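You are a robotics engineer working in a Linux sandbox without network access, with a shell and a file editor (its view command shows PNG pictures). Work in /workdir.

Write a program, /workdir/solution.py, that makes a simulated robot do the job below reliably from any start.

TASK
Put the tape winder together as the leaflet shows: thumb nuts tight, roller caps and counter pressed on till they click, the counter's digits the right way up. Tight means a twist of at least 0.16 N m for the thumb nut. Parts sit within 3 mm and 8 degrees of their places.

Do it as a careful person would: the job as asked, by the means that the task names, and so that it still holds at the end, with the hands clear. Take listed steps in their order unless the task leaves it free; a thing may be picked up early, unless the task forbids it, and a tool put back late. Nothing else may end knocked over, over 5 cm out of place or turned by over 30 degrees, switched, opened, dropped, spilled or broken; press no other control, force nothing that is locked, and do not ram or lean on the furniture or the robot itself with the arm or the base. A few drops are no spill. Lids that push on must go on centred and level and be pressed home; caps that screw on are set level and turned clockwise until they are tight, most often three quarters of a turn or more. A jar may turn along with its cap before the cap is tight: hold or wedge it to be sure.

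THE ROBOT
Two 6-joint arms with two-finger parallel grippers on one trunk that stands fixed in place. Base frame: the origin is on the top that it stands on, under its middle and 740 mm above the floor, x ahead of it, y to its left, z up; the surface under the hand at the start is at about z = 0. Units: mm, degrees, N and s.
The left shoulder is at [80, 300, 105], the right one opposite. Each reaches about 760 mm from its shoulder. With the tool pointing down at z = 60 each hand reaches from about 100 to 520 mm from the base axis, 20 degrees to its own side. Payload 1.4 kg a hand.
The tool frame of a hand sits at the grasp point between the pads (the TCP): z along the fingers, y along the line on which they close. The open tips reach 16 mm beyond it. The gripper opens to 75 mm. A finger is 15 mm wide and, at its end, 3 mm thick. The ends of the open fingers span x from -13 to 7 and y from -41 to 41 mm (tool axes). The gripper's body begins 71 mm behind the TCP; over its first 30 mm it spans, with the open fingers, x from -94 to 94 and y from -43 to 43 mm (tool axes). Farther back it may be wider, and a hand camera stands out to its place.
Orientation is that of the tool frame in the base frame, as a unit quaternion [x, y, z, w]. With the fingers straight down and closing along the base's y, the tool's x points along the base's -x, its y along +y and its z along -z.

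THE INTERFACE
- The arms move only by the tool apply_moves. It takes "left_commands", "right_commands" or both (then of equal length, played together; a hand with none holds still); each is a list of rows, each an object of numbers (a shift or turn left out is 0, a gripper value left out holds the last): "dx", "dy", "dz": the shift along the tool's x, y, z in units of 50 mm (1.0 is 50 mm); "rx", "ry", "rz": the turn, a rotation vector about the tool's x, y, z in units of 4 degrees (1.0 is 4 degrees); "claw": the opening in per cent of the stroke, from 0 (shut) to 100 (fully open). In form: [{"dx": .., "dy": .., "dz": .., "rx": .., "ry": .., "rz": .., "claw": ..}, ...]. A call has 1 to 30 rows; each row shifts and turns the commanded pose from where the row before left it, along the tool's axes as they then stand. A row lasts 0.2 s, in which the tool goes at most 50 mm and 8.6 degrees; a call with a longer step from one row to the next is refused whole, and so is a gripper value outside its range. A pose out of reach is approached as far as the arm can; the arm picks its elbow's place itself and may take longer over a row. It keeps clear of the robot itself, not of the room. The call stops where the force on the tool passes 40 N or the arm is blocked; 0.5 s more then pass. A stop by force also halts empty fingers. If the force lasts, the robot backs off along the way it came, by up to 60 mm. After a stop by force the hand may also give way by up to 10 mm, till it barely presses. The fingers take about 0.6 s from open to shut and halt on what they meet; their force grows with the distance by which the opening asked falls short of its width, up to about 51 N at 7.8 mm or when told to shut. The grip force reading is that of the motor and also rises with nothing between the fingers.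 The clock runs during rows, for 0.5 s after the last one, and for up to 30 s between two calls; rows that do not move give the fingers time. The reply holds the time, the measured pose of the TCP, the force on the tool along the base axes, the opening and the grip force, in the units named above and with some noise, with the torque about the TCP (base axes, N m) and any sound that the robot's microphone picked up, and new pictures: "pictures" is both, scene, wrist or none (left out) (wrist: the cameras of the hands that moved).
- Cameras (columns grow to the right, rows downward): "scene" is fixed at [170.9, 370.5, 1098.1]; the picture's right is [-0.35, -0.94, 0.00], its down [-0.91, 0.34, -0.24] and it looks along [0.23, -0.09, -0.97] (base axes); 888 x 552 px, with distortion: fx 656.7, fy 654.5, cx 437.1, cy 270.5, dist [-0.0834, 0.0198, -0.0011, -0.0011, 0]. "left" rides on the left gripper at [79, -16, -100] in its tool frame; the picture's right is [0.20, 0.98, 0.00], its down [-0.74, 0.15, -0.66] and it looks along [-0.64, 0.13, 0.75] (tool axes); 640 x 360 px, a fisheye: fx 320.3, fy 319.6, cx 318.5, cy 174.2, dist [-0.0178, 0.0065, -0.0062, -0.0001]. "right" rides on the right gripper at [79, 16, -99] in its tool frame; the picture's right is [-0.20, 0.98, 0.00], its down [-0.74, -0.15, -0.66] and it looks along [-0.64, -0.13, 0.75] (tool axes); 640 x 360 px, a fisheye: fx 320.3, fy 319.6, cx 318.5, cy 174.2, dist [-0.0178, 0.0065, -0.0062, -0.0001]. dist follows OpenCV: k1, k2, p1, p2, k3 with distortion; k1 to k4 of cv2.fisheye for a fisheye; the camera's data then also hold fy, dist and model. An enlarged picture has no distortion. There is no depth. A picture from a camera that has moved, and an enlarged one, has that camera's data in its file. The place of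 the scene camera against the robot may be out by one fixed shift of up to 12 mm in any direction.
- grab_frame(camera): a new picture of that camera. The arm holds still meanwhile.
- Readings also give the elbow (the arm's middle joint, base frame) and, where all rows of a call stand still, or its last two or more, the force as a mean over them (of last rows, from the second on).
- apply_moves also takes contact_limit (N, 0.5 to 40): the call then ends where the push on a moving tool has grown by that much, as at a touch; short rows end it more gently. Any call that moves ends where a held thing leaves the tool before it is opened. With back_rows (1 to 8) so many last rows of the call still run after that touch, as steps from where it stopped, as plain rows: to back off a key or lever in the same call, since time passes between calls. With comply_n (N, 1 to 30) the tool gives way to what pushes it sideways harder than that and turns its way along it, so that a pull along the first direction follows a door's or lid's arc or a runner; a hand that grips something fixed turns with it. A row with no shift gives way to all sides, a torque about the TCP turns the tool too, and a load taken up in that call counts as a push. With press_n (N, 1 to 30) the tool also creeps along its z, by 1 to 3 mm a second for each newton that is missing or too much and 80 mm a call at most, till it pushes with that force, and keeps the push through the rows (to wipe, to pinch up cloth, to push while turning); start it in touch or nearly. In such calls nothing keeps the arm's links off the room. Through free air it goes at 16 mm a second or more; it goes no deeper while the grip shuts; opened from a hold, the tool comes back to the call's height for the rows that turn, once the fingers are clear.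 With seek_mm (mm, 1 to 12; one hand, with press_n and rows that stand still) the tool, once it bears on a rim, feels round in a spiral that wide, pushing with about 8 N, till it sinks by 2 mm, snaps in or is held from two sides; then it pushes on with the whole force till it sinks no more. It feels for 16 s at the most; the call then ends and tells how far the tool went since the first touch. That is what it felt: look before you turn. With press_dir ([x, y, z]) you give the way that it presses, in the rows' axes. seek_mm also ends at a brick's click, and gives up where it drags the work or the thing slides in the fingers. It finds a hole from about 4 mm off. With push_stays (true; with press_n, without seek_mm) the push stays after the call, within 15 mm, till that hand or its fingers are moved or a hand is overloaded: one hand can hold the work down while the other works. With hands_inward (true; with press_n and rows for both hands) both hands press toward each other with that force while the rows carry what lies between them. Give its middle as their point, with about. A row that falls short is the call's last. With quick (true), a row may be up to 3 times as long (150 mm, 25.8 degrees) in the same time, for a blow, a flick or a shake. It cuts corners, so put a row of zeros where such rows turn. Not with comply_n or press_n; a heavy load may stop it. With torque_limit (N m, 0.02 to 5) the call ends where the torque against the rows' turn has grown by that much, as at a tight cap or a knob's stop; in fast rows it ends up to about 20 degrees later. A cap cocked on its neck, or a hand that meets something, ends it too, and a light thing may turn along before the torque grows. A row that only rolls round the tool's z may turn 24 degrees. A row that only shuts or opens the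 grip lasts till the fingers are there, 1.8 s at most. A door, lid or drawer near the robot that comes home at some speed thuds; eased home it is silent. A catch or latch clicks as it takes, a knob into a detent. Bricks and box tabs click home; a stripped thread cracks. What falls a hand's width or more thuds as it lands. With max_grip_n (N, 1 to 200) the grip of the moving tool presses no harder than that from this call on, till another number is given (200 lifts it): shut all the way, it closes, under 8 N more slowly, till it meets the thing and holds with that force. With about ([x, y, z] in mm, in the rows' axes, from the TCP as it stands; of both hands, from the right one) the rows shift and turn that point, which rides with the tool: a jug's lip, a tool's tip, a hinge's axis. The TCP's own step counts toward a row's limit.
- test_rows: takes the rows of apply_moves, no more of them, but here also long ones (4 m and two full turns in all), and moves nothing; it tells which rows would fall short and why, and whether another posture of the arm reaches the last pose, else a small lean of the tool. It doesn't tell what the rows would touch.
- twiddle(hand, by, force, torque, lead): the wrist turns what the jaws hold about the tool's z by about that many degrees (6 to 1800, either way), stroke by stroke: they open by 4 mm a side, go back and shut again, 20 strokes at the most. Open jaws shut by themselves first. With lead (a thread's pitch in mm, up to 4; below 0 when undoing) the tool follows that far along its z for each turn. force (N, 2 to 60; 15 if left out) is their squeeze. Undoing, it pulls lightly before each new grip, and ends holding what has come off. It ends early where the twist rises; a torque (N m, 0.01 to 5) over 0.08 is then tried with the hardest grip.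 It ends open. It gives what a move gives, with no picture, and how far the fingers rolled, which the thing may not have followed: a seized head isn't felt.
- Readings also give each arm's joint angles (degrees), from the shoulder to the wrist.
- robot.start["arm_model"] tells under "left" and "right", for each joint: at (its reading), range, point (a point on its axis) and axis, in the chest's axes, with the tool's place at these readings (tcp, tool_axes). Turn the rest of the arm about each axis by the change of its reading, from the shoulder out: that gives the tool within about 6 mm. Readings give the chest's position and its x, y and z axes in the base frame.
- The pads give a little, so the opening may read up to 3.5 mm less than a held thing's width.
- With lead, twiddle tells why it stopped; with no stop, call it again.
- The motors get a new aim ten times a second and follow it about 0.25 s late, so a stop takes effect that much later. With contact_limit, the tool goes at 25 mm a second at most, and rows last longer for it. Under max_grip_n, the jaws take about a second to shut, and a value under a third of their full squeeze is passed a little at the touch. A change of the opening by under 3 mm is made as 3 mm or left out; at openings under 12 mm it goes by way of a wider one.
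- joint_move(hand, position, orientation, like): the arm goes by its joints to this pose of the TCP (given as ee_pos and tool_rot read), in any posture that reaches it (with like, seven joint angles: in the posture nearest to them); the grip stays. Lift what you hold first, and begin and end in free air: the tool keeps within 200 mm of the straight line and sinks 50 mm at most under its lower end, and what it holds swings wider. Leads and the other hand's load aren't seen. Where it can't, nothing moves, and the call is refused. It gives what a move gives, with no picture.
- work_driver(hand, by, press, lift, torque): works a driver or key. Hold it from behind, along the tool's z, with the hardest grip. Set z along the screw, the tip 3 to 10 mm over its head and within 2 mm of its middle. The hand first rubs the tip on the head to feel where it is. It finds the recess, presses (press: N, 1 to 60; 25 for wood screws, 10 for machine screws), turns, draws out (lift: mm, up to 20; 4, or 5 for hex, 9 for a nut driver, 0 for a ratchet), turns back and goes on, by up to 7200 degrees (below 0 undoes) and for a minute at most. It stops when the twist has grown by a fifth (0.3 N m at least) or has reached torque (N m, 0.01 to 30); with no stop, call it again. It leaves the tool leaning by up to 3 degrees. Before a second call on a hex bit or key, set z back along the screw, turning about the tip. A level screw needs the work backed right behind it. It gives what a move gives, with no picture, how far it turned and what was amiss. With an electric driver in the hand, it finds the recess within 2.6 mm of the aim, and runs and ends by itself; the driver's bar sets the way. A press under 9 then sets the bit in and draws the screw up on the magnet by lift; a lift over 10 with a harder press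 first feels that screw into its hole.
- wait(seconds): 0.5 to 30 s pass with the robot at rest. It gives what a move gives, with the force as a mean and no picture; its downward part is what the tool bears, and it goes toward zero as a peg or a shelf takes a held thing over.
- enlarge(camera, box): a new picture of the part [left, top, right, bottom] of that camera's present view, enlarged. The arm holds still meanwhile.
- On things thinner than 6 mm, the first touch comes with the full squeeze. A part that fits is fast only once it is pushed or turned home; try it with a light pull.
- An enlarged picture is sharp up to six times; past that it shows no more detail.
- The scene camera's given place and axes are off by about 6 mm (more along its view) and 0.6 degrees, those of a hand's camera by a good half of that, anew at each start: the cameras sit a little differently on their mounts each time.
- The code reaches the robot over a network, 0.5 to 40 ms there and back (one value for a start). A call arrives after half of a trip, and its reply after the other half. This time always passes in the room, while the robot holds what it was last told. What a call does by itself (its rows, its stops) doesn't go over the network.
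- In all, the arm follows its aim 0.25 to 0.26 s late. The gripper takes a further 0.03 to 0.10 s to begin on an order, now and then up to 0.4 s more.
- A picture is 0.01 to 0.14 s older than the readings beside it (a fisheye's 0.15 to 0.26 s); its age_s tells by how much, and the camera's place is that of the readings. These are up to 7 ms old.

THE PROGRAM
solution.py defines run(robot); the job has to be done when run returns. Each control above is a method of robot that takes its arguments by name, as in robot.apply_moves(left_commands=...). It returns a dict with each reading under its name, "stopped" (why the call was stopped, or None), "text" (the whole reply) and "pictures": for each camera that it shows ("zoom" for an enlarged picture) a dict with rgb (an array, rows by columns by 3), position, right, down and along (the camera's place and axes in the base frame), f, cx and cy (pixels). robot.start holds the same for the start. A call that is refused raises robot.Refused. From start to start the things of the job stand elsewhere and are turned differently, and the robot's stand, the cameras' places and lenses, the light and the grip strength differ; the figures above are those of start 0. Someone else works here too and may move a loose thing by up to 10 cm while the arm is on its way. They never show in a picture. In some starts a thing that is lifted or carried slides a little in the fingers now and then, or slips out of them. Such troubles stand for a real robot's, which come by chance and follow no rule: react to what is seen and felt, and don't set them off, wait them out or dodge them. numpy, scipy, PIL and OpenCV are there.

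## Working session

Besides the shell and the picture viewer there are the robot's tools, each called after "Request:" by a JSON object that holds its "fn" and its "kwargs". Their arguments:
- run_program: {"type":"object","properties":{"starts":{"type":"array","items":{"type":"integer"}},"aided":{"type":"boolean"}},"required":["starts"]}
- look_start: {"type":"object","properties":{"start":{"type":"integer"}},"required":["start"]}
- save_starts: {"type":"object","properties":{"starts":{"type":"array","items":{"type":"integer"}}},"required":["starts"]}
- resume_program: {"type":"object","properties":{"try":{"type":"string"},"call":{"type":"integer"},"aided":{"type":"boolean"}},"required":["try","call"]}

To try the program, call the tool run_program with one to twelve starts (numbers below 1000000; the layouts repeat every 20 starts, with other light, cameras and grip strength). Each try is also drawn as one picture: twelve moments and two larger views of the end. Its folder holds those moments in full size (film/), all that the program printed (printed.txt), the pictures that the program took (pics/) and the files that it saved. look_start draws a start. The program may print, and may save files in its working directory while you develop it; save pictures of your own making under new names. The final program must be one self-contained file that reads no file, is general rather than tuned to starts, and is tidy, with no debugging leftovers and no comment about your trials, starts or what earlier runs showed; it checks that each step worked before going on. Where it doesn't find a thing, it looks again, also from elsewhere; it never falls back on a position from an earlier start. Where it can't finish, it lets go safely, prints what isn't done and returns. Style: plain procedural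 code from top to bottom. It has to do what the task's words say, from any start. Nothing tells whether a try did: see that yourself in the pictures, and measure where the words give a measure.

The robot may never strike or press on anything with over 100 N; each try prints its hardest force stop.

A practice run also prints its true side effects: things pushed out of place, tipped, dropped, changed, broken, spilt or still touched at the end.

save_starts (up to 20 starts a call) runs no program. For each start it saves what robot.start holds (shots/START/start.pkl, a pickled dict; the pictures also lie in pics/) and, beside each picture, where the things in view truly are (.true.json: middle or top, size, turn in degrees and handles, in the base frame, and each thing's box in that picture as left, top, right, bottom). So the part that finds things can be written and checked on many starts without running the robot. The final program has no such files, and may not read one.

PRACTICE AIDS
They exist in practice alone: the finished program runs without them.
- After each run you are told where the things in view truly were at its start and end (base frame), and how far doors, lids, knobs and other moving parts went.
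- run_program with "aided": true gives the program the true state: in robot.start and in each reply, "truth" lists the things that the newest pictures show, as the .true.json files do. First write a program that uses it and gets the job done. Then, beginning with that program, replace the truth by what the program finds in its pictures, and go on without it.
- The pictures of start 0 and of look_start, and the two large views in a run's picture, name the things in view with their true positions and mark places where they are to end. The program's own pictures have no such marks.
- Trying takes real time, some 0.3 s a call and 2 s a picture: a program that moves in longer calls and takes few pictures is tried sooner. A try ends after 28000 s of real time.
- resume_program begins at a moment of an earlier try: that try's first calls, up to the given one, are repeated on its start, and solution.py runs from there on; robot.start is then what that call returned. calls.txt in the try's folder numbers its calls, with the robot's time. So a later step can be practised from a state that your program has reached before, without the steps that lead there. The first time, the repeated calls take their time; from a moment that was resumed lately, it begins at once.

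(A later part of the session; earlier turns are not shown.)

```bash
cd /workdir && sed -n 1441,1924p solution.py
```

```text
    return S.base.pose @ job.seat @ shift(0, 0, height) @ turn(2, spin) @ turn(1, -cant) @ inv(S.grip)


def off_seat(job):
    """The held part's pose as seen from its seat."""
    return inv(S.base.pose @ job.seat) @ S.tool @ S.grip


def way_to_mouth(job):
    """A canted ring aims a little short, so that its low side dips past the hub's edge."""
    aim = apply(S.base.pose @ job.seat, (0, 0, job.mouth)) - 0.2 * job.cant * (S.tool @ S.grip)[:3, 0]
    return joint_shifts((S.tool @ S.grip)[:3, 3], aim)


def line_up(job, spin):
    """Brings the held part to where the shoulder alone will lower it onto its guide."""
    steer([need(over_seat(job, spin, job.mouth + 9, job.cant))], step=10)
    for _ in range(6):
        look_at_work()
        turns, ways = way_to_mouth(job)
        askew = angle_between(S.tool, over_seat(job, spin, 0, job.cant))
        if askew > 3:
            steer([need(over_seat(job, spin, job.mouth + 9, job.cant))], step=10)
        elif np.hypot(ways[0], ways[2]) < job.play and ways[1] > 1:
            return
        else:
            goal = true_pose(S.q + turns[0] + turns[2] + turns[1] * (1 - 7 / ways[1])) @ S.grip
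            settle((S.tool @ S.grip)[:3, 3], goal[:3, 3], (0.6 * job.play, 3, 0.6 * job.play))
    raise Trouble('the ' + job.name + ' could not be lined up')


def bear(*forces):
    """Leads the joints so that the held part pushes with each of these forces in turn."""
    leads = [lead_for(S.q, force, S.grip[:3, 3]) for force in forces]
    command([S.q + lead + FRICTION * np.clip(lead, -1, 1) for lead in leads for _ in range(3)], step=12)


def relax():
    command([S.q - SAG] * 2, step=12)


def on_guide(job):
    x, y, z = off_seat(job)[:3, 3]
    return z < job.inside and np.hypot(x, y) < 1.2 + 0.6 * (job.inside - z)


def put_on(job):
    """Carries the held part to its guide and lowers it onto that."""
    lift()
    look_in_hand()
    spin = plan_placing(S.held, S.grip, S.gap, job)[1]
    if spin is None:
        raise Trouble('the ' + job.name + ' cannot be put on as it lies in the fingers')
    travel(over_seat(job, spin, job.top + 16))
    look_at_work()
    if job.top > job.mouth:
        steer([need(over_seat(job, spin, job.top + 7))], step=10)
    for _ in range(6):
        line_up(job, spin)
        turns, ways = way_to_mouth(job)
        steer([S.q + turns[1] * (1 + 8 / ways[1])], step=3)
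        for force in (4, 6, 6):
            if job.cant and (force == 4 or off_seat(job)[2, 3] > job.inside - 2.5):
                bear(2.5 * (S.tool @ S.grip)[:3, 0] + (0, 0, -force))
        if off_seat(job)[2, 3] > job.inside - 2.5:
            look_at_work()
        if on_guide(job):
            return
    raise Trouble('the ' + job.name + ' did not find its guide')


def spin_on_seat(job):
    return heading(off_seat(job)[:3, 0])


def slide_home(job):
    """Lowers the held part along its guide, and jiggles it where it sticks."""
    spin = 0 if S.held.keyed else spin_on_seat(job)
    for _ in range(9):
        height = off_seat(job)[2, 3]
        heights = np.linspace(height, max(height - 14, 0), 4)[1:]
        steer([need(over_seat(job, spin, z)) for z in heights], step=5, pause=False, push=(0, 0, -3))
        if off_seat(job)[2, 3] < 2:
            return
        if off_seat(job)[2, 3] > height - 2:
            bear((3, 0, -2), (-3, 0, -2), (0, 3, -2), (0, -3, -2), (0, 0, -2))


def press_home(job):
    """Presses the held part down, harder and harder, till it clicks. Only later attempts go up to the hardest push."""
    spin = 0 if S.held.keyed else spin_on_seat(job)
    steer([need(over_seat(job, spin, max(off_seat(job)[2, 3] - 4, 1)))], step=5, pause=False, push=(0, 0, -3))
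    set_claw(0)
    for force in range(11, min(32 + 4 * S.attempt, 44), 4):
        if S.clicked:
            return
        bear((0, 0, -force))
    if not S.clicked:
        raise Trouble('the ' + job.name + ' did not click')


def stroke_ends(job, spin):
    """How far the hand can swing round the held nut to both sides."""
    def free(spin):
        return all(within_reach(T) and clearance(T, S.width + 12, S.held) > 4
                   for T in (over_seat(job, spin, 0), over_seat(job, spin, job.mouth)))

    first = last = spin
    while first < spin + 60 and free(first + 10):
        first += 10
    while last > spin - 60 and free(last - 10):
        last -= 10
    return first, last


def regrip(job, grip, spin, height, force):
    """Opens the fingers, swings them back round the nut and shuts them again."""
    relax()
    set_claw(S.width + 12)
    S.grip = grip
    spins = np.linspace(spin - (spin - spin_on_seat(job)) % 360, spin, 14)[1:]
    steer([need(over_seat(job, turned_to, height)) for turned_to in spins], pause=False)
    set_claw(0, force)
    S.grip = inv(S.tool) @ S.base.pose @ job.seat @ shift(0, 0, height) @ turn(2, spin)
    if not holding():
        raise Trouble('the fingers did not close on the thumb nut')


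def screw_home(job):
    """Turns the held nut clockwise, stroke by stroke, till it resists at its seat, and then tightens it."""
    grip, spin, height = S.grip, spin_on_seat(job), off_seat(job)[2, 3]
    first, last = stroke_ends(job, spin)
    set_claw(0, 14)
    for stroke in range(int(4000 / max(first - last, 40))):
        try:
            steer([need(over_seat(job, turned_to, height)) for turned_to in np.arange(spin - 5, last - 1, -5)],
                  pause=False, push=(0, 0, -3), torque_limit=0.18)
            height -= THREAD_PITCH * (spin - last) / 360
            resists = False
        except Stop:
            resists = 'torque' in S.reply['stopped']
        if resists or stroke % 4 == 0:
            relax()
            look_at_work()
            height = off_seat(job)[2, 3]
        if (resists or height < -0.2) and height < 1:
            regrip(job, grip, spin_on_seat(job) + max(wrap(first - 10 - spin_on_seat(job)), 1), height, 40)
            if tighten(job, height, last):
                return
        spin = first
        regrip(job, grip, spin, height, 14)
    raise Trouble('the thumb nut did not come tight')


def tighten(job, height, last):
    """Turns the nut on in small steps till the twist is well over what is asked, or the stroke is used up."""
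    spin = spin_on_seat(job)
    for turned_to in spin - np.arange(1.5, min((spin - last) % 360, 45), 1.5):
        steer([need(over_seat(job, turned_to, height))], pause=False, push=(0, 0, -2))
        twist_on_nut = S.reply['left_wrist_torque'][2]
        if twist_on_nut > TIGHT and (S.q - S.aim)[5] * STIFFNESS[5] > TIGHT:
            return True
    return False


# ---------------------------------------------------------------- drawing a far part nearer

def free_spots(part):
    """Nearer places to which a part can slide in a straight line without meeting a tray's rim or another thing."""
    start, ticks = part.pose[:3, 3], np.arange(-160, 161, 10)
    spots = start + [(x, y, 0) for x in ticks for y in ticks if radius(start + (x, y, 0)) < radius(start) - 12]
    ways = np.linspace(start, spots, 24)
    room = np.min([off_rims(ways), (np.abs(apply(inv(S.base.pose), ways)[..., :2]) - (135, 80)).max(-1)] +
                  [np.linalg.norm((ways - other.pose[:3, 3])[..., :2], axis=-1) - other.reach
                   for other in S.things[1:] if other is not part], axis=0) - part.reach - 5
    return spots[(room >= np.minimum(room[0] - 1, 0)).all(0) & (room[-1] > 0)]


def fingertip_pose(point, tilt, roll):
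    """The tool's pose with the lowest corner of the shut fingers at a point."""
    T = hand_pose((0, 0, 0), bearing(point), tilt) @ turn(2, roll)
    tips = apply(T, [(x, y, 17) for x in (-6, 0.5, 7) for y in (-2.8, 2.8)])
    return shift(*(point - np.r_[tips[:, :2].mean(0), tips[:, 2].min()])) @ T


def finger_place(part, tilt, roll):
    """Where a fingertip can drag a part: on the near side of a flange's disc, in a ring's hole, else on the top.
    None if that is out of reach."""
    foot = part.pose[:3, 3]
    places = [foot + (0, 0, part.height - 5 * (part.name in ('full roll', 'empty core')))]
    if 'flange' in part.name:
        places = [polar(bearing(foot), radius(foot) - inset, foot[2] + 3) for inset in range(27, 41, 2)]
    return next((place for place in places
                 if readings_for(fingertip_pose(place + (0, 0, 4), tilt, roll)) is not None), None)


def plan_drag(part):
    """The tilt and roll of the hand, and the way for the part, that bring it nearest, or None. A finger that lies
    flatter than these attitudes allow does not touch with its pad, and slides."""
    foot, options = part.pose[:3, 3], []
    find_tray(look_towards(polar(bearing(foot), radius(foot) - 50, 0)), 0)
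    attitudes = [(tilt, roll) for tilt in (25, 30, 35, 40) for roll in (0, -45, -90, 90)]
    spots = free_spots(part)
    for tilt, roll in attitudes + [(42, -98), (42, 98), (44, -107), (44, 107)]:
        start = finger_place(part, tilt, roll)
        if start is not None and clearance(fingertip_pose(start, tilt, roll), 0, part) > 5:
            awkward = 0.3 * tilt + 0.03 * abs(roll) + 2 * (radius(foot) - radius(start))
            awkward += 10 * (not within_reach(fingertip_pose(start, tilt, roll)))
            options += [(max(radius(foot + way), 550) + 0.15 * np.linalg.norm(way) + awkward, tilt, roll, start, way)
                        for way in spots - foot]
    for _, tilt, roll, start, way in sorted(options, key=lambda option: option[0]):
        if all(clearance(fingertip_pose(start + share * way, tilt, roll), 0, part) > 7 for share in (1, 0.7, 0.35)):
            return tilt, roll, way
    return None


def drag(part, tilt, roll, way):
    """Lays a fingertip on a part that is too far to grasp and slides it nearer, as long as it follows. The strokes
    are brisk, since the pad creeps on a slow one. The light core is only hooked, as a push would cock it."""
    set_claw(0)
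    T = fingertip_pose(finger_place(part, tilt, roll), tilt, roll)
    travel(T, T[2, 3] + 36)
    follow(part, 8)
    start = finger_place(part, tilt, roll)
    if start is None:
        return
    T = fingertip_pose(start, tilt, roll)
    steer([raised(T, T[2, 3] + 12), need(shift(0, 0, 2) @ T)], step=10)
    length, force = np.linalg.norm(way), 0 if part.name == 'empty core' else 5
    steer([need(T)], push=(0, 0, -force))
    for mark in np.linspace(12, length, int(length / 22) + 2):
        held, before = inv(S.tool) @ part.pose, part.pose
        goal = need(fingertip_pose(start + mark / length * way, tilt, roll))
        steer([goal], step=45, pause=False, push=force * (0.37 * way / length - (0, 0, 1)))
        part.pose = shift(*(S.tool @ held - before)[:2, 3], 0) @ before
        if not look_at_loose(part, 8):
            part.pose = before
            break
        if np.linalg.norm(apply(inv(part.pose) @ S.tool, (0, 0, 17))[:2]) > part.reach - 3 or lean(part.pose) > 8:
            break
    relax()
    rise(35)


# ---------------------------------------------------------------- the job

def nearest_loose(name):
    loose = [part for part in known(name) if part.seat is None]
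    return min(loose, default=None, key=lambda part: radius(part.pose[:3, 3]))


def fetch(job):
    """Takes the nearest loose part for a job. One that is too far is drawn nearer first, and one that has fallen over
    or cannot be put on as it lies is set down anew."""
    for _ in range(7):
        if not nearest_loose(job.name):
            search(job.name, S.base.pose[:3, 3])
        part = nearest_loose(job.name)
        steepest = 34 if part.reach > 27 else 46
        grasp = None if fallen(part) else plan_grasp(part, job, steepest)
        way = plan_drag(part) if not grasp and radius(part.pose[:3, 3]) > 480 and not over_plate(part.pose) else None
        if way and not (fallen(part) and plan_righting(part)):
            drag(part, *way)
            continue
        grasp = None if fallen(part) else grasp or plan_grasp(part, job, 46)
        if grasp:
            return take(part, *grasp)
        grasp = plan_righting(part) if fallen(part) else plan_grasp(part, None, 46)
        if not grasp:
            find_again(part)
            break
        take(part, *grasp)
        lift()
        look_in_hand()
        find_again(set_down())
    raise Trouble('no way was found to take the ' + job.name)


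def look_at_seat(job, part):
    """Looks for a part on its guide; if it is there, updates its pose and returns that as seen from its seat."""
    picture = look_at_base()
    seat = S.base.pose @ job.seat
    fits = []
    for height in np.arange(0, job.mouth + 3, 4):
        expected = seat @ shift(0, 0, height)
        fits.append(fit_thing(picture, part, expected, (0.7, 0.7, 3, 1.5, 1.5, 5 if part.keyed else 0.01), 2.5))
        if fits[-1][1] > 0.75:
            break
    T, share = max(fits, key=lambda fit: fit[1])
    if share > 0.5 and colour_misfit(picture, part, T) < 2.2:
        part.pose = T
        return inv(seat) @ T
    return None


def seated(job, part):
    T = look_at_seat(job, part)
    return T is not None and np.linalg.norm(T[:3, 3]) < 2 and angle_between(np.eye(4), T) < 6


def fit_part(job):
    """One try at a job; a part that is on its guide already is taken there."""
    if S.started:
        grasp = plan_grasp(S.started, job, 46)
        if not grasp:
            raise Trouble('there is no way to take the ' + job.name + ' again')
        take(S.started, *grasp)
    elif not S.held:
        fetch(job)
    if not (S.started and on_guide(job)):
        S.started, S.clicked = None, False
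        put_on(job)
    S.started = S.held
    {'counter': press_home, 'roller cap': press_home, 'thumb nut': screw_home}.get(job.name, slide_home)(job)
    part = let_go()
    if not seated(job, part):
        raise Trouble('the ' + job.name + ' was not seen at its place')
    part.seat = job.seat


def recover(job, keep):
    """Gets the hand clear after a trouble and finds out where the part has got to. A part that is still held well
    may be kept in the fingers."""
    part = S.held or S.started
    if S.held and not S.started:
        set_claw(0, part.squeeze)
        if holding() and keep:
            return
        if holding():
            lift()
            return find_again(set_down())
    if S.held:
        let_go()
    else:
        relax()
        rise(40)
    S.started = None
    if part and over_plate(part.pose):
        look_towards(apply(S.base.pose @ job.seat, (0, 0, 0)), 200)
        if look_at_seat(job, part) is not None:
            S.started = part
            return
    if part:
        find_again(part)


def do_job(job):
    S.started, S.clicked, S.misses = None, False, []
    for S.attempt in range(12):
        try:
            if S.attempt:
                recover(job, S.attempt % 2)
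            fit_part(job)
            return
        except Trouble as trouble:
            print('Trying again:', trouble)
    raise Trouble('the ' + job.name + ' could not be fitted')


def job_below(job):
    """The job whose part lies right under this job's part, or None."""
    stack = [other for other in JOBS if apart(other.seat, job.seat) < 1 and other.seat[2, 3] < job.seat[2, 3]]
    return max(stack, default=None, key=lambda other: other.seat[2, 3])


def has_gone(job):
    """Looks from several distances for the part of a finished job, and forgets it if it has left its place."""
    part = next(part for part in known(job.name) if part.seat is not None and apart(part.seat, job.seat) < 1)
    for distance in (200, 260, 230):
        try:
            look_towards(apply(S.base.pose @ job.seat, (0, 0, 0)), distance)
            if look_at_seat(job, part) is not None:
                return False
        except Trouble as trouble:
            print('Trying again:', trouble)
    forget(part)
    return True


def crank_askew(crank):
    """Looks how far the crank has turned from the way that the leaflet shows."""
    picture = look_at_base()
    T, share = fit_loose(picture, crank, 1, 0.2, 2)
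    if share < 0.5:
        raise Trouble('the crank was not seen')
    angle = heading((inv(S.base.pose) @ T)[:3, 0])
    crank.seat = shift(*crank.seat[:3, 3]) @ turn(2, angle)
    place_base(S.base.pose)
    return angle


def knob_poses(crank, by, yaw, tilt):
    """The tool's poses that swing the crank's knob round by an angle, facing along yaw halfway."""
    T = hand_pose((0, 0, 0), yaw - by / 2, tilt)
    grip = inv(crank.pose) @ shift(*apply(crank.pose, (*KNOB, 8)) - apply(T, (0, 0, 16))) @ T
    return [crank.pose @ turn(2, angle) @ grip for angle in np.linspace(0, by, 6)]


def swing_crank(crank, by):
    """Leads the crank's knob round between the fingers, without squeezing it."""
    def cost(attitude):
        return max(awkwardness(T, clearance(T, 24, crank)) if within_reach(T) else np.inf
                   for T in knob_poses(crank, by, *attitude))

    tangents = heading(crank.pose[:3, 0]) + by / 2 + np.array([0, 180, -25, 25, 155, 205, -50, 50, 130, 230])
    attitude = min(((yaw, tilt) for yaw in tangents for tilt in (12, 20, 28)), key=cost)
    if cost(attitude) == np.inf:
        raise Trouble('the crank cannot be reached')
    set_claw(24)
    travel(shift(0, 0, 35) @ knob_poses(crank, by, *attitude)[0])
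    steer([need(shift(0, 0, 14) @ knob_poses(crank, by, *attitude)[0])], step=10)
    look_at_base()
    poses = knob_poses(crank, by, *attitude)
    steer([need(poses[0])], step=5)
    set_claw(13)
    steer([need(T) for T in poses[1:]], step=10, pause=False)
    set_claw(24)
    rise(40)
    crank.seat = crank.seat @ turn(2, by)
    place_base(S.base.pose)


def square_crank():
    """The crank turns freely and may have moved since it was put on: swings it back to how the leaflet shows it, each
    further time beyond that by what the swing before fell short. Tells whether it stands so."""
    crank, aim = known('crank flange')[0], None
    for _ in range(7):
        try:
            look_towards(crank.pose[:3, 3], 210)
            angle = crank_askew(crank)
            if abs(angle) < 5:
                return True
            aim = 0 if aim is None or abs(angle) > 15 else np.clip(aim - 0.7 * angle, -12, 12)
            swing_crank(crank, np.clip(aim - angle, -50, 50))
        except Trouble as trouble:
            print('Trying again:', trouble)
            set_claw(24)
            rise(40)
    return False


def withdraw():
    """Lets go of what is held and takes the hand clear."""
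    try:
        if S.held and not S.started and holding():
            lift()
            set_down()
        elif S.held:
            let_go()
        travel(hand_pose(polar(10, 200, 200), 10, 20))
    except Trouble as trouble:
        print('The hand could not withdraw fully:', trouble)


def assemble(left):
    """Works off the list of jobs. Before a part is covered, it is checked and, if need be, put on anew."""
    for _ in range(2 * len(left)):
        job, below = left[0], job_below(left[0])
        if below and has_gone(below):
            print('The', below.name, 'has left its place.')
            left.insert(0, below)
            continue
        do_job(job)
        left.pop(0)
        if not left:
            return
        if job.name == 'thumb nut' and left[0].name != job.name:
            square_crank()
    raise Trouble('parts keep leaving their places')


def run(robot):
    left, squared = list(JOBS), False
    try:
        begin(robot)
        calibrate_arm()
        survey()
        assemble(left)
        squared = square_crank()
    except (Trouble, robot.Refused) as trouble:
        print('Giving up:', trouble)
    withdraw()
    names = [job.name for job in left] + ['direction of the crank'] * (not squared)
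    print('Not done: ' + ', '.join(names) if names else 'The tape winder is put together.')
```

Request:
{"fn": "run_program", "kwargs": {"starts": [100,101,102,103,104,105,106,107,108,109,110,111]}}

```text
start 100: the program ran to its end; ended at 1617 s after 854 calls; force stops 0; side effects: none; picture: runs/057_start100/film.png
truly, at the start (base frame, mm): winder base middle [438.0, 298.0, 34.0], turned -131.0 degrees; lower flange middle [778.0, 445.0, 14.0], turned -135.0 degrees; lower flange middle [693.0, 361.0, 14.0], turned -135.0 degrees; full roll middle [701.0, 539.0, 14.0], turned -135.0 degrees; upper flange middle [375.0, 42.0, 12.0], turned -135.0 degrees; empty core middle [647.0, 484.0, 14.0], turned -135.0 degrees; crank flange middle [290.0, -42.0, 12.0], turned -135.0 degrees; guide roller middle [331.0, 120.0, 16.0], turned -135.0 degrees; guide roller middle [293.0, 82.0, 16.0], turned -135.0 degrees; guide roller middle [255.0, 44.0, 16.0], turned -135.0 degrees; thumb nut middle [170.0, 47.0, 13.0], turned 135.0 degrees; thumb nut middle [214.0, 3.0, 13.0], turned 135.0 degrees; roller cap middle [287.0, 164.0, 11.0], turned 135.0 degrees; roller cap middle [249.0, 126.0, 11.0], turned 135.0 degrees; roller cap middle [211.0, 88.0, 11.0], turned 135.0 degrees; counter middle [595.0, 433.0, 23.0], turned -135.0 degrees
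truly, at the end (base frame, mm): winder base middle [438.0, 299.0, 34.0], turned -131.0 degrees; lower flange middle [397.0, 220.0, 28.0], turned -151.0 degrees; lower flange middle [509.0, 350.0, 28.0], turned -123.0 degrees; full roll middle [509.0, 350.0, 31.0], turned 172.0 degrees; upper flange middle [509.0, 351.0, 49.0], turned -87.0 degrees; empty core middle [396.0, 221.0, 31.0], turned -165.0 degrees; crank flange middle [397.0, 220.0, 49.0], turned -131.0 degrees; guide roller middle [354.0, 290.0, 30.0], turned -103.0 degrees; guide roller middle [435.0, 383.0, 30.0], turned -83.0 degrees; guide roller middle [408.0, 325.0, 30.0], turned -72.0 degrees; thumb nut middle [397.0, 220.0, 67.0], turned 159.0 degrees; thumb nut middle [510.0, 350.0, 67.0], turned -153.0 degrees; roller cap middle [354.0, 290.0, 50.0], turned 164.0 degrees; roller cap middle [435.0, 383.0, 50.0], turned -171.0 degrees; roller cap middle [408.0, 325.0, 50.0], turned -159.0 degrees; counter middle [461.0, 279.0, 33.0], turned -131.0 degrees
The tape winder is put together.

start 101: the program ran to its end; ended at 1520 s after 782 calls; force stops 0; side effects: none; picture: runs/057_start101/film.png
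truly, at the start (base frame, mm): winder base middle [373.0, 290.0, 34.0], turned -131.0 degrees; lower flange middle [707.0, 445.0, 14.0], turned -135.0 degrees; lower flange middle [622.0, 361.0, 14.0], turned -135.0 degrees; full roll middle [631.0, 539.0, 14.0], turned -135.0 degrees; upper flange middle [304.0, 42.0, 12.0], turned -135.0 degrees; empty core middle [576.0, 484.0, 14.0], turned -135.0 degrees; crank flange middle [219.0, -42.0, 12.0], turned -135.0 degrees; guide roller middle [260.0, 120.0, 16.0], turned -135.0 degrees; guide roller middle [222.0, 82.0, 16.0], turned -135.0 degrees; guide roller middle [184.0, 44.0, 16.0], turned -135.0 degrees; thumb nut middle [99.0, 47.0, 13.0], turned 135.0 degrees; thumb nut middle [143.0, 3.0, 13.0], turned 135.0 degrees; roller cap middle [216.0, 164.0, 11.0], turned 135.0 degrees; roller cap middle [178.0, 126.0, 11.0], turned 135.0 degrees; roller cap middle [140.0, 88.0, 11.0], turned 135.0 degrees; counter middle [525.0, 433.0, 23.0], turned -135.0 degrees
truly, at the end (base frame, mm): winder base middle [373.0, 290.0, 34.0], turned -131.0 degrees; lower flange middle [331.0, 213.0, 28.0], turned -158.0 degrees; lower flange middle [445.0, 342.0, 28.0], turned -132.0 degrees; full roll middle [446.0, 342.0, 31.0], turned 152.0 degrees; upper flange middle [445.0, 341.0, 49.0], turned -81.0 degrees; empty core middle [330.0, 213.0, 31.0], turned -176.0 degrees; crank flange middle [331.0, 213.0, 49.0], turned -131.0 degrees; guide roller middle [370.0, 375.0, 30.0], turned -85.0 degrees; guide roller middle [343.0, 317.0, 30.0], turned -78.0 degrees; guide roller middle [288.0, 282.0, 30.0], turned -73.0 degrees; thumb nut middle [331.0, 213.0, 67.0], turned 174.0 degrees; thumb nut middle [445.0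, 342.0, 67.0], turned -132.0 degrees; roller cap middle [370.0, 375.0, 50.0], turned -176.0 degrees; roller cap middle [343.0, 317.0, 50.0], turned -168.0 degrees; roller cap middle [289.0, 282.0, 50.0], turned -162.0 degrees; counter middle [396.0, 270.0, 33.0], turned -131.0 degrees
The tape winder is put together.

start 102: the program ran to its end; ended at 1759 s after 867 calls; force stops 0; side effects: none; picture: runs/057_start102/film.png
truly, at the start (base frame, mm): winder base middle [470.0, 282.0, 34.0], turned -138.0 degrees; lower flange middle [778.0, 445.0, 14.0], turned -135.0 degrees; lower flange middle [693.0, 361.0, 14.0], turned -135.0 degrees; full roll middle [701.0, 539.0, 14.0], turned -135.0 degrees; upper flange middle [375.0, 42.0, 12.0], turned -135.0 degrees; empty core middle [647.0, 484.0, 14.0], turned -135.0 degrees; crank flange middle [290.0, -42.0, 12.0], turned -135.0 degrees; guide roller middle [331.0, 120.0, 16.0], turned -135.0 degrees; guide roller middle [293.0, 82.0, 16.0], turned -135.0 degrees; guide roller middle [255.0, 44.0, 16.0], turned -135.0 degrees; thumb nut middle [170.0, 47.0, 13.0], turned 135.0 degrees; thumb nut middle [214.0, 3.0, 13.0], turned 135.0 degrees; roller cap middle [287.0, 164.0, 11.0], turned 135.0 degrees; roller cap middle [249.0, 126.0, 11.0], turned 135.0 degrees; roller cap middle [211.0, 88.0, 11.0], turned 135.0 degrees; counter middle [595.0, 433.0, 23.0], turned -135.0 degrees
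truly, at the end (base frame, mm): winder base middle [470.0, 282.0, 34.0], turned -138.0 degrees; lower flange middle [419.0, 209.0, 28.0], turned -143.0 degrees; lower flange middle [546.0, 325.0, 28.0], turned -139.0 degrees; full roll middle [546.0, 324.0, 31.0], turned -142.0 degrees; upper flange middle [547.0, 324.0, 49.0], turned -94.0 degrees; empty core middle [418.0, 210.0, 31.0], turned -171.0 degrees; crank flange middle [419.0, 209.0, 49.0], turned -138.0 degrees; guide roller middle [384.0, 283.0, 30.0], turned -150.0 degrees; guide roller middle [476.0, 366.0, 30.0], turned -81.0 degrees; guide roller middle [442.0, 312.0, 30.0], turned -79.0 degrees; thumb nut middle [419.0, 209.0, 67.0], turned 175.0 degrees; thumb nut middle [547.0, 325.0, 67.0], turned -160.0 degrees; roller cap middle [385.0, 283.0, 50.0], turned 127.0 degrees; roller cap middle [477.0, 366.0, 50.0], turned 164.0 degrees; roller cap middle [443.0, 311.0, 50.0], turned -166.0 degrees; counter middle [490.0, 260.0, 33.0], turned -137.0 degrees
Trying again: the lower flange was not where it had been
The tape winder is put together.

start 103: the program ran to its end; ended at 1807 s after 912 calls; force stops 0; side effects: none; picture: runs/057_start103/film.png
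truly, at the start (base frame, mm): winder base middle [433.0, 311.0, 34.0], turned -133.0 degrees; lower flange middle [778.0, 445.0, 14.0], turned -135.0 degrees; lower flange middle [693.0, 361.0, 14.0], turned -135.0 degrees; full roll middle [701.0, 539.0, 14.0], turned -135.0 degrees; upper flange middle [375.0, 42.0, 12.0], turned -135.0 degrees; empty core middle [647.0, 484.0, 14.0], turned -135.0 degrees; crank flange middle [290.0, -42.0, 12.0], turned -135.0 degrees; guide roller middle [331.0, 120.0, 16.0], turned -135.0 degrees; guide roller middle [293.0, 82.0, 16.0], turned -135.0 degrees; guide roller middle [255.0, 44.0, 16.0], turned -135.0 degrees; thumb nut middle [170.0, 47.0, 13.0], turned 135.0 degrees; thumb nut middle [214.0, 3.0, 13.0], turned 135.0 degrees; roller cap middle [287.0, 164.0, 11.0], turned 135.0 degrees; roller cap middle [249.0, 126.0, 11.0], turned 135.0 degrees; roller cap middle [211.0, 88.0, 11.0], turned 135.0 degrees; counter middle [595.0, 433.0, 23.0], turned -135.0 degrees
truly, at the end (base frame, mm): winder base middle [433.0, 311.0, 34.0], turned -133.0 degrees; lower flange middle [389.0, 235.0, 28.0], turned -139.0 degrees; lower flange middle [506.0, 360.0, 28.0], turned -124.0 degrees; full roll middle [506.0, 360.0, 31.0], turned -174.0 degrees; upper flange middle [507.0, 360.0, 49.0], turned -77.0 degrees; empty core middle [389.0, 236.0, 31.0], turned -149.0 degrees; crank flange middle [389.0, 235.0, 49.0], turned -133.0 degrees; guide roller middle [348.0, 306.0, 30.0], turned -172.0 degrees; guide roller middle [433.0, 396.0, 30.0], turned -74.0 degrees; guide roller middle [403.0, 339.0, 30.0], turned -74.0 degrees; thumb nut middle [389.0, 235.0, 67.0], turned 170.0 degrees; thumb nut middle [507.0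, 361.0, 67.0], turned -156.0 degrees; roller cap middle [348.0, 306.0, 50.0], turned 98.0 degrees; roller cap middle [433.0, 396.0, 50.0], turned -175.0 degrees; roller cap middle [404.0, 339.0, 50.0], turned -161.0 degrees; counter middle [455.0, 291.0, 33.0], turned -133.0 degrees
Trying again: stopped in row 7 (left hand): the held thing left the tool; the commanded pose is now the measured one
The tape winder is put together.

start 104: the program ran to its end; ended at 1587 s after 808 calls; force stops 0; side effects: none; picture: runs/057_start104/film.png
truly, at the start (base frame, mm): winder base middle [423.0, 244.0, 34.0], turned -140.0 degrees; lower flange middle [742.0, 410.0, 14.0], turned -135.0 degrees; lower flange middle [658.0, 325.0, 14.0], turned -135.0 degrees; full roll middle [666.0, 503.0, 14.0], turned -135.0 degrees; upper flange middle [339.0, 7.0, 12.0], turned -135.0 degrees; empty core middle [612.0, 449.0, 14.0], turned -135.0 degrees; crank flange middle [255.0, -78.0, 12.0], turned -135.0 degrees; guide roller middle [296.0, 85.0, 16.0], turned -135.0 degrees; guide roller middle [257.0, 47.0, 16.0], turned -135.0 degrees; guide roller middle [219.0, 8.0, 16.0], turned -135.0 degrees; thumb nut middle [134.0, 11.0, 13.0], turned 135.0 degrees; thumb nut middle [178.0, -33.0, 13.0], turned 135.0 degrees; roller cap middle [252.0, 129.0, 11.0], turned 135.0 degrees; roller cap middle [214.0, 91.0, 11.0], turned 135.0 degrees; roller cap middle [175.0, 52.0, 11.0], turned 135.0 degrees; counter middle [560.0, 397.0, 23.0], turned -135.0 degrees
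truly, at the end (base frame, mm): winder base middle [423.0, 244.0, 34.0], turned -140.0 degrees; lower flange middle [370.0, 173.0, 28.0], turned -161.0 degrees; lower flange middle [501.0, 284.0, 28.0], turned -127.0 degrees; full roll middle [500.0, 284.0, 31.0], turned -122.0 degrees; upper flange middle [501.0, 285.0, 49.0], turned -88.0 degrees; empty core middle [369.0, 173.0, 31.0], turned 101.0 degrees; crank flange middle [370.0, 173.0, 49.0], turned -141.0 degrees; guide roller middle [432.0, 328.0, 30.0], turned -92.0 degrees; guide roller middle [397.0, 274.0, 30.0], turned -92.0 degrees; guide roller middle [338.0, 248.0, 30.0], turned -83.0 degrees; thumb nut middle [370.0, 173.0, 67.0], turned 171.0 degrees; thumb nut middle [501.0, 284.0, 67.0], turned -154.0 degrees; roller cap middle [433.0, 328.0, 50.0], turned 177.0 degrees; roller cap middle [397.0, 274.0, 50.0], turned -178.0 degrees; roller cap middle [338.0, 248.0, 50.0], turned -171.0 degrees; counter middle [442.0, 221.0, 33.0], turned -139.0 degrees
Trying again: the lower flange was not where it had been
The tape winder is put together.

start 105: the program ran to its end; ended at 1741 s after 888 calls; force stops 0; side effects: none; picture: runs/057_start105/film.png
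truly, at the start (base frame, mm): winder base middle [445.0, 289.0, 34.0], turned -134.0 degrees; lower flange middle [778.0, 445.0, 14.0], turned -135.0 degrees; lower flange middle [693.0, 361.0, 14.0], turned -135.0 degrees; full roll middle [701.0, 539.0, 14.0], turned -135.0 degrees; upper flange middle [375.0, 42.0, 12.0], turned -135.0 degrees; empty core middle [647.0, 484.0, 14.0], turned -135.0 degrees; crank flange middle [290.0, -42.0, 12.0], turned -135.0 degrees; guide roller middle [331.0, 120.0, 16.0], turned -135.0 degrees; guide roller middle [293.0, 82.0, 16.0], turned -135.0 degrees; guide roller middle [255.0, 44.0, 16.0], turned -135.0 degrees; thumb nut middle [170.0, 47.0, 13.0], turned 135.0 degrees; thumb nut middle [214.0, 3.0, 13.0], turned 135.0 degrees; roller cap middle [287.0, 164.0, 11.0], turned 135.0 degrees; roller cap middle [249.0, 126.0, 11.0], turned 135.0 degrees; roller cap middle [211.0, 88.0, 11.0], turned 135.0 degrees; counter middle [595.0, 433.0, 23.0], turned -135.0 degrees
truly, at the end (base frame, mm): winder base middle [445.0, 289.0, 34.0], turned -134.0 degrees; lower flange middle [398.0, 214.0, 28.0], turned -151.0 degrees; lower flange middle [519.0, 336.0, 28.0], turned -137.0 degrees; full roll middle [518.0, 336.0, 31.0], turned -128.0 degrees; upper flange middle [519.0, 336.0, 49.0], turned -91.0 degrees; empty core middle [398.0, 215.0, 31.0], turned 124.0 degrees; crank flange middle [399.0, 214.0, 49.0], turned -137.0 degrees; guide roller middle [359.0, 286.0, 30.0], turned -106.0 degrees; guide roller middle [447.0, 374.0, 30.0], turned -77.0 degrees; guide roller middle [416.0, 317.0, 30.0], turned -76.0 degrees; thumb nut middle [399.0, 214.0, 67.0], turned 156.0 degrees; thumb nut middle [519.0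, 337.0, 67.0], turned -157.0 degrees; roller cap middle [360.0, 286.0, 50.0], turned 161.0 degrees; roller cap middle [447.0, 374.0, 50.0], turned -168.0 degrees; roller cap middle [416.0, 317.0, 50.0], turned -162.0 degrees; counter middle [466.0, 268.0, 33.0], turned -134.0 degrees
The tape winder is put together.

start 106: the program ran to its end; ended at 1544 s after 786 calls; force stops 0; side effects: none; picture: runs/057_start106/film.png
truly, at the start (base frame, mm): winder base middle [411.0, 275.0, 34.0], turned -135.0 degrees; lower flange middle [742.0, 410.0, 14.0], turned -135.0 degrees; lower flange middle [658.0, 325.0, 14.0], turned -135.0 degrees; full roll middle [666.0, 503.0, 14.0], turned -135.0 degrees; upper flange middle [339.0, 7.0, 12.0], turned -135.0 degrees; empty core middle [612.0, 449.0, 14.0], turned -135.0 degrees; crank flange middle [255.0, -78.0, 12.0], turned -135.0 degrees; guide roller middle [296.0, 85.0, 16.0], turned -135.0 degrees; guide roller middle [257.0, 47.0, 16.0], turned -135.0 degrees; guide roller middle [219.0, 8.0, 16.0], turned -135.0 degrees; thumb nut middle [134.0, 11.0, 13.0], turned 135.0 degrees; thumb nut middle [178.0, -33.0, 13.0], turned 135.0 degrees; roller cap middle [252.0, 129.0, 11.0], turned 135.0 degrees; roller cap middle [214.0, 91.0, 11.0], turned 135.0 degrees; roller cap middle [175.0, 52.0, 11.0], turned 135.0 degrees; counter middle [560.0, 397.0, 23.0], turned -135.0 degrees
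truly, at the end (base frame, mm): winder base middle [411.0, 275.0, 34.0], turned -135.0 degrees; lower flange middle [364.0, 200.0, 28.0], turned -149.0 degrees; lower flange middle [486.0, 321.0, 28.0], turned -152.0 degrees; full roll middle [485.0, 321.0, 31.0], turned -136.0 degrees; upper flange middle [486.0, 321.0, 49.0], turned -83.0 degrees; empty core middle [364.0, 200.0, 31.0], turned -163.0 degrees; crank flange middle [364.0, 200.0, 49.0], turned -136.0 degrees; guide roller middle [414.0, 359.0, 30.0], turned -136.0 degrees; guide roller middle [382.0, 303.0, 30.0], turned -78.0 degrees; guide roller middle [326.0, 272.0, 30.0], turned -79.0 degrees; thumb nut middle [364.0, 200.0, 67.0], turned 178.0 degrees; thumb nut middle [486.0, 321.0, 67.0], turned -150.0 degrees; roller cap middle [414.0, 359.0, 50.0], turned 131.0 degrees; roller cap middle [383.0, 303.0, 50.0], turned -164.0 degrees; roller cap middle [326.0, 272.0, 50.0], turned -167.0 degrees; counter middle [432.0, 253.0, 33.0], turned -135.0 degrees
The tape winder is put together.

start 107: the program ran to its end; ended at 1624 s after 804 calls; force stops 0; side effects: none; picture: runs/057_start107/film.png
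truly, at the start (base frame, mm): winder base middle [379.0, 283.0, 34.0], turned -136.0 degrees; lower flange middle [707.0, 445.0, 14.0], turned -135.0 degrees; lower flange middle [622.0, 361.0, 14.0], turned -135.0 degrees; full roll middle [631.0, 539.0, 14.0], turned -135.0 degrees; upper flange middle [304.0, 42.0, 12.0], turned -135.0 degrees; empty core middle [576.0, 484.0, 14.0], turned -135.0 degrees; crank flange middle [219.0, -42.0, 12.0], turned -135.0 degrees; guide roller middle [260.0, 120.0, 16.0], turned -135.0 degrees; guide roller middle [222.0, 82.0, 16.0], turned -135.0 degrees; guide roller middle [184.0, 44.0, 16.0], turned -135.0 degrees; thumb nut middle [99.0, 47.0, 13.0], turned 135.0 degrees; thumb nut middle [143.0, 3.0, 13.0], turned 135.0 degrees; roller cap middle [216.0, 164.0, 11.0], turned 135.0 degrees; roller cap middle [178.0, 126.0, 11.0], turned 135.0 degrees; roller cap middle [140.0, 88.0, 11.0], turned 135.0 degrees; counter middle [525.0, 433.0, 23.0], turned -135.0 degrees
truly, at the end (base frame, mm): winder base middle [379.0, 283.0, 34.0], turned -136.0 degrees; lower flange middle [331.0, 209.0, 28.0], turned -155.0 degrees; lower flange middle [454.0, 329.0, 28.0], turned -137.0 degrees; full roll middle [453.0, 329.0, 31.0], turned -123.0 degrees; upper flange middle [454.0, 329.0, 49.0], turned -84.0 degrees; empty core middle [330.0, 209.0, 31.0], turned -171.0 degrees; crank flange middle [332.0, 208.0, 49.0], turned -135.0 degrees; guide roller middle [383.0, 368.0, 30.0], turned -79.0 degrees; guide roller middle [351.0, 312.0, 30.0], turned -75.0 degrees; guide roller middle [294.0, 281.0, 30.0], turned -77.0 degrees; thumb nut middle [331.0, 208.0, 67.0], turned -179.0 degrees; thumb nut middle [455.0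, 328.0, 67.0], turned -135.0 degrees; roller cap middle [383.0, 368.0, 50.0], turned 145.0 degrees; roller cap middle [351.0, 311.0, 50.0], turned -161.0 degrees; roller cap middle [294.0, 281.0, 50.0], turned -165.0 degrees; counter middle [400.0, 261.0, 33.0], turned -136.0 degrees
Trying again: the counter was not where it had been
The tape winder is put together.

start 108: the program ran to its end; ended at 1619 s after 822 calls; force stops 0; side effects: none; picture: runs/057_start108/film.png
truly, at the start (base frame, mm): winder base middle [444.0, 296.0, 34.0], turned -141.0 degrees; lower flange middle [778.0, 445.0, 14.0], turned -135.0 degrees; lower flange middle [693.0, 361.0, 14.0], turned -135.0 degrees; full roll middle [701.0, 539.0, 14.0], turned -135.0 degrees; upper flange middle [375.0, 42.0, 12.0], turned -135.0 degrees; empty core middle [647.0, 484.0, 14.0], turned -135.0 degrees; crank flange middle [290.0, -42.0, 12.0], turned -135.0 degrees; guide roller middle [331.0, 120.0, 16.0], turned -135.0 degrees; guide roller middle [293.0, 82.0, 16.0], turned -135.0 degrees; guide roller middle [255.0, 44.0, 16.0], turned -135.0 degrees; thumb nut middle [170.0, 47.0, 13.0], turned 135.0 degrees; thumb nut middle [214.0, 3.0, 13.0], turned 135.0 degrees; roller cap middle [287.0, 164.0, 11.0], turned 135.0 degrees; roller cap middle [249.0, 126.0, 11.0], turned 135.0 degrees; roller cap middle [211.0, 88.0, 11.0], turned 135.0 degrees; counter middle [595.0, 433.0, 23.0], turned -135.0 degrees
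truly, at the end (base frame, mm): winder base middle [444.0, 296.0, 34.0], turned -141.0 degrees; lower flange middle [389.0, 226.0, 28.0], turned -147.0 degrees; lower flange middle [523.0, 335.0, 28.0], turned -142.0 degrees; full roll middle [522.0, 334.0, 31.0], turned 145.0 degrees; upper flange middle [523.0, 335.0, 49.0], turned -87.0 degrees; crank flange middle [389.0, 226.0, 49.0], turned -141.0 degrees; guide roller middle [359.0, 302.0, 30.0], turned -170.0 degrees; guide roller middle [455.0, 380.0, 30.0], turned -82.0 degrees; guide roller middle [418.0, 327.0, 30.0], turned -82.0 degrees; thumb nut middle [390.0, 226.0, 67.0], turned 161.0 degrees; thumb nut middle [523.0, 335.0, 67.0], turned -164.0 degrees; roller cap middle [359.0, 302.0, 50.0], turned 165.0 degrees; roller cap middle [455.0, 380.0, 50.0], turned -175.0 degrees; roller cap middle [418.0, 327.0, 50.0], turned -169.0 degrees; counter middle [463.0, 273.0, 33.0], turned -141.0 degrees; roller tray middle [290.0, 42.0, 6.0], turned -135.0 degrees
The tape winder is put together.

start 109: the program ran to its end; ended at 1776 s after 882 calls; force stops 0; side effects: none; picture: runs/057_start109/film.png
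truly, at the start (base frame, mm): winder base middle [447.0, 295.0, 34.0], turned -138.0 degrees; lower flange middle [778.0, 445.0, 14.0], turned -135.0 degrees; lower flange middle [693.0, 361.0, 14.0], turned -135.0 degrees; full roll middle [701.0, 539.0, 14.0], turned -135.0 degrees; upper flange middle [375.0, 42.0, 12.0], turned -135.0 degrees; empty core middle [647.0, 484.0, 14.0], turned -135.0 degrees; crank flange middle [290.0, -42.0, 12.0], turned -135.0 degrees; guide roller middle [331.0, 120.0, 16.0], turned -135.0 degrees; guide roller middle [293.0, 82.0, 16.0], turned -135.0 degrees; guide roller middle [255.0, 44.0, 16.0], turned -135.0 degrees; thumb nut middle [170.0, 47.0, 13.0], turned 135.0 degrees; thumb nut middle [214.0, 3.0, 13.0], turned 135.0 degrees; roller cap middle [287.0, 164.0, 11.0], turned 135.0 degrees; roller cap middle [249.0, 126.0, 11.0], turned 135.0 degrees; roller cap middle [211.0, 88.0, 11.0], turned 135.0 degrees; counter middle [595.0, 433.0, 23.0], turned -135.0 degrees
truly, at the end (base frame, mm): winder base middle [447.0, 295.0, 34.0], turned -138.0 degrees; lower flange middle [396.0, 223.0, 28.0], turned -142.0 degrees; lower flange middle [524.0, 337.0, 28.0], turned -128.0 degrees; full roll middle [524.0, 337.0, 31.0], turned 168.0 degrees; upper flange middle [524.0, 337.0, 49.0], turned -93.0 degrees; empty core middle [396.0, 223.0, 31.0], turned 119.0 degrees; crank flange middle [396.0, 223.0, 49.0], turned -138.0 degrees; guide roller middle [362.0, 296.0, 30.0], turned -138.0 degrees; guide roller middle [454.0, 379.0, 30.0], turned -79.0 degrees; guide roller middle [420.0, 324.0, 30.0], turned -79.0 degrees; thumb nut middle [396.0, 222.0, 67.0], turned -175.0 degrees; thumb nut middle [524.0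, 337.0, 67.0], turned -160.0 degrees; roller cap middle [362.0, 296.0, 50.0], turned 137.0 degrees; roller cap middle [454.0, 379.0, 50.0], turned -171.0 degrees; roller cap middle [420.0, 324.0, 50.0], turned -166.0 degrees; counter middle [467.0, 272.0, 33.0], turned -138.0 degrees
The tape winder is put together.

start 110: the program ran to its end; ended at 1578 s after 808 calls; force stops 0; side effects: none; picture: runs/057_start110/film.png
truly, at the start (base frame, mm): winder base middle [419.0, 243.0, 34.0], turned -135.0 degrees; lower flange middle [742.0, 410.0, 14.0], turned -135.0 degrees; lower flange middle [658.0, 325.0, 14.0], turned -135.0 degrees; full roll middle [666.0, 503.0, 14.0], turned -135.0 degrees; upper flange middle [346.0, -8.0, 12.0], turned -137.0 degrees; empty core middle [612.0, 449.0, 14.0], turned -135.0 degrees; crank flange middle [259.0, -90.0, 12.0], turned -137.0 degrees; guide roller middle [305.0, 71.0, 16.0], turned -137.0 degrees; guide roller middle [265.0, 34.0, 16.0], turned -137.0 degrees; guide roller middle [226.0, -3.0, 16.0], turned -137.0 degrees; thumb nut middle [141.0, 2.0, 13.0], turned 133.0 degrees; thumb nut middle [184.0, -43.0, 13.0], turned 133.0 degrees; roller cap middle [262.0, 116.0, 11.0], turned 133.0 degrees; roller cap middle [223.0, 79.0, 11.0], turned 133.0 degrees; roller cap middle [184.0, 42.0, 11.0], turned 133.0 degrees; counter middle [560.0, 397.0, 23.0], turned -135.0 degrees
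truly, at the end (base frame, mm): winder base middle [419.0, 243.0, 34.0], turned -135.0 degrees; lower flange middle [371.0, 169.0, 28.0], turned -167.0 degrees; lower flange middle [493.0, 290.0, 28.0], turned -133.0 degrees; full roll middle [493.0, 290.0, 31.0], turned -146.0 degrees; upper flange middle [494.0, 290.0, 49.0], turned -95.0 degrees; empty core middle [371.0, 169.0, 31.0], turned -174.0 degrees; crank flange middle [371.0, 169.0, 49.0], turned -134.0 degrees; guide roller middle [422.0, 328.0, 30.0], turned -88.0 degrees; guide roller middle [390.0, 272.0, 30.0], turned -89.0 degrees; guide roller middle [333.0, 241.0, 30.0], turned -90.0 degrees; thumb nut middle [372.0, 169.0, 67.0], turned 173.0 degrees; thumb nut middle [494.0, 290.0, 67.0], turned -151.0 degrees; roller cap middle [422.0, 328.0, 50.0], turned 178.0 degrees; roller cap middle [391.0, 272.0, 50.0], turned -175.0 degrees; roller cap middle [334.0, 241.0, 50.0], turned -179.0 degrees; counter middle [440.0, 222.0, 33.0], turned -135.0 degrees
The tape winder is put together.

start 111: the program ran to its end; ended at 1614 s after 812 calls; force stops 0; side effects: none; picture: runs/057_start111/film.png
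truly, at the start (base frame, mm): winder base middle [404.0, 274.0, 34.0], turned -133.0 degrees; lower flange middle [707.0, 445.0, 14.0], turned -135.0 degrees; lower flange middle [622.0, 361.0, 14.0], turned -135.0 degrees; full roll middle [631.0, 539.0, 14.0], turned -135.0 degrees; upper flange middle [304.0, 42.0, 12.0], turned -135.0 degrees; empty core middle [576.0, 484.0, 14.0], turned -135.0 degrees; crank flange middle [219.0, -42.0, 12.0], turned -135.0 degrees; guide roller middle [260.0, 120.0, 16.0], turned -135.0 degrees; guide roller middle [222.0, 82.0, 16.0], turned -135.0 degrees; guide roller middle [184.0, 44.0, 16.0], turned -135.0 degrees; thumb nut middle [99.0, 47.0, 13.0], turned 135.0 degrees; thumb nut middle [143.0, 3.0, 13.0], turned 135.0 degrees; roller cap middle [216.0, 164.0, 11.0], turned 135.0 degrees; roller cap middle [178.0, 126.0, 11.0], turned 135.0 degrees; roller cap middle [140.0, 88.0, 11.0], turned 135.0 degrees; counter middle [525.0, 433.0, 23.0], turned -135.0 degrees
truly, at the end (base frame, mm): winder base middle [404.0, 274.0, 34.0], turned -133.0 degrees; lower flange middle [360.0, 197.0, 28.0], turned -161.0 degrees; lower flange middle [478.0, 323.0, 28.0], turned -154.0 degrees; full roll middle [479.0, 322.0, 31.0], turned -124.0 degrees; upper flange middle [478.0, 323.0, 49.0], turned -86.0 degrees; empty core middle [361.0, 196.0, 31.0], turned -179.0 degrees; crank flange middle [360.0, 197.0, 49.0], turned -134.0 degrees; guide roller middle [404.0, 359.0, 30.0], turned -86.0 degrees; guide roller middle [375.0, 301.0, 30.0], turned -84.0 degrees; guide roller middle [319.0, 268.0, 30.0], turned -76.0 degrees; thumb nut middle [360.0, 197.0, 67.0], turned -179.0 degrees; thumb nut middle [478.0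, 323.0, 67.0], turned -128.0 degrees; roller cap middle [404.0, 359.0, 50.0], turned -180.0 degrees; roller cap middle [375.0, 301.0, 50.0], turned -170.0 degrees; roller cap middle [320.0, 268.0, 50.0], turned -165.0 degrees; counter middle [426.0, 253.0, 33.0], turned -133.0 degrees
Trying again: the empty core was not where it had been
The tape winder is put together.
```

```bash
cd /workdir && ls runs/057_start108 && ls runs/057_start108/pics | wc -l && ls runs/057_start108/pics | tail -5 && ls runs/057_start108/film && sed -n 1,6p runs/057_start108/calls.txt | cut -c1-400; echo; grep -n -i -E "left the tool|thud" runs/057_start1*/calls.txt | cut -c1-300 | head -20; cat dev/vc.py
```

```text
calls.txt
film
film.png
pics
printed.txt
solution.py
384
874_zoom.png
877_zoom.json
877_zoom.png
878_zoom.json
878_zoom.png
00_0s.png
01_42s.png
02_103s.png
03_192s.png
04_270s.png
05_373s.png
06_519s.png
07_726s.png
08_953s.png
09_1185s.png
10_1397s.png
11_1619s.png
1 1.8 s apply_moves
2 3.3 s apply_moves
3 4.0 s joint_move
4 6.5 s apply_moves
5 7.2 s joint_move
6 8.5 s apply_moves

# raw zoom pictures at calls: vc.py RUN "[calls]" cols width
import sys,glob,os,cv2;sys.path.insert(0,'/workdir/dev');from sheet import sheet
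d=sorted(glob.glob('/workdir/runs/'+sys.argv[1]+'*'))[-1]
calls=[int(l.split()[0]) for l in open(d+'/calls.txt') if 'enlarge' in l]
fs=sorted(glob.glob(d+'/pics/*zoom.png'),key=lambda f:int(os.path.basename(f).split('_')[0]))
calls=calls[len(calls)-len(fs):]
ims=[]
for c in eval(sys.argv[2]):
    if c in calls:
        im=cv2.imread(fs[calls.index(c)])[...,::-1].copy();cv2.putText(im,str(c),(5,40),0,1.3,(255,255,0),3);ims.append(im)
sheet(ims,'/workdir/pics/s.png',int(sys.argv[3]),None,int(sys.argv[4]))
```

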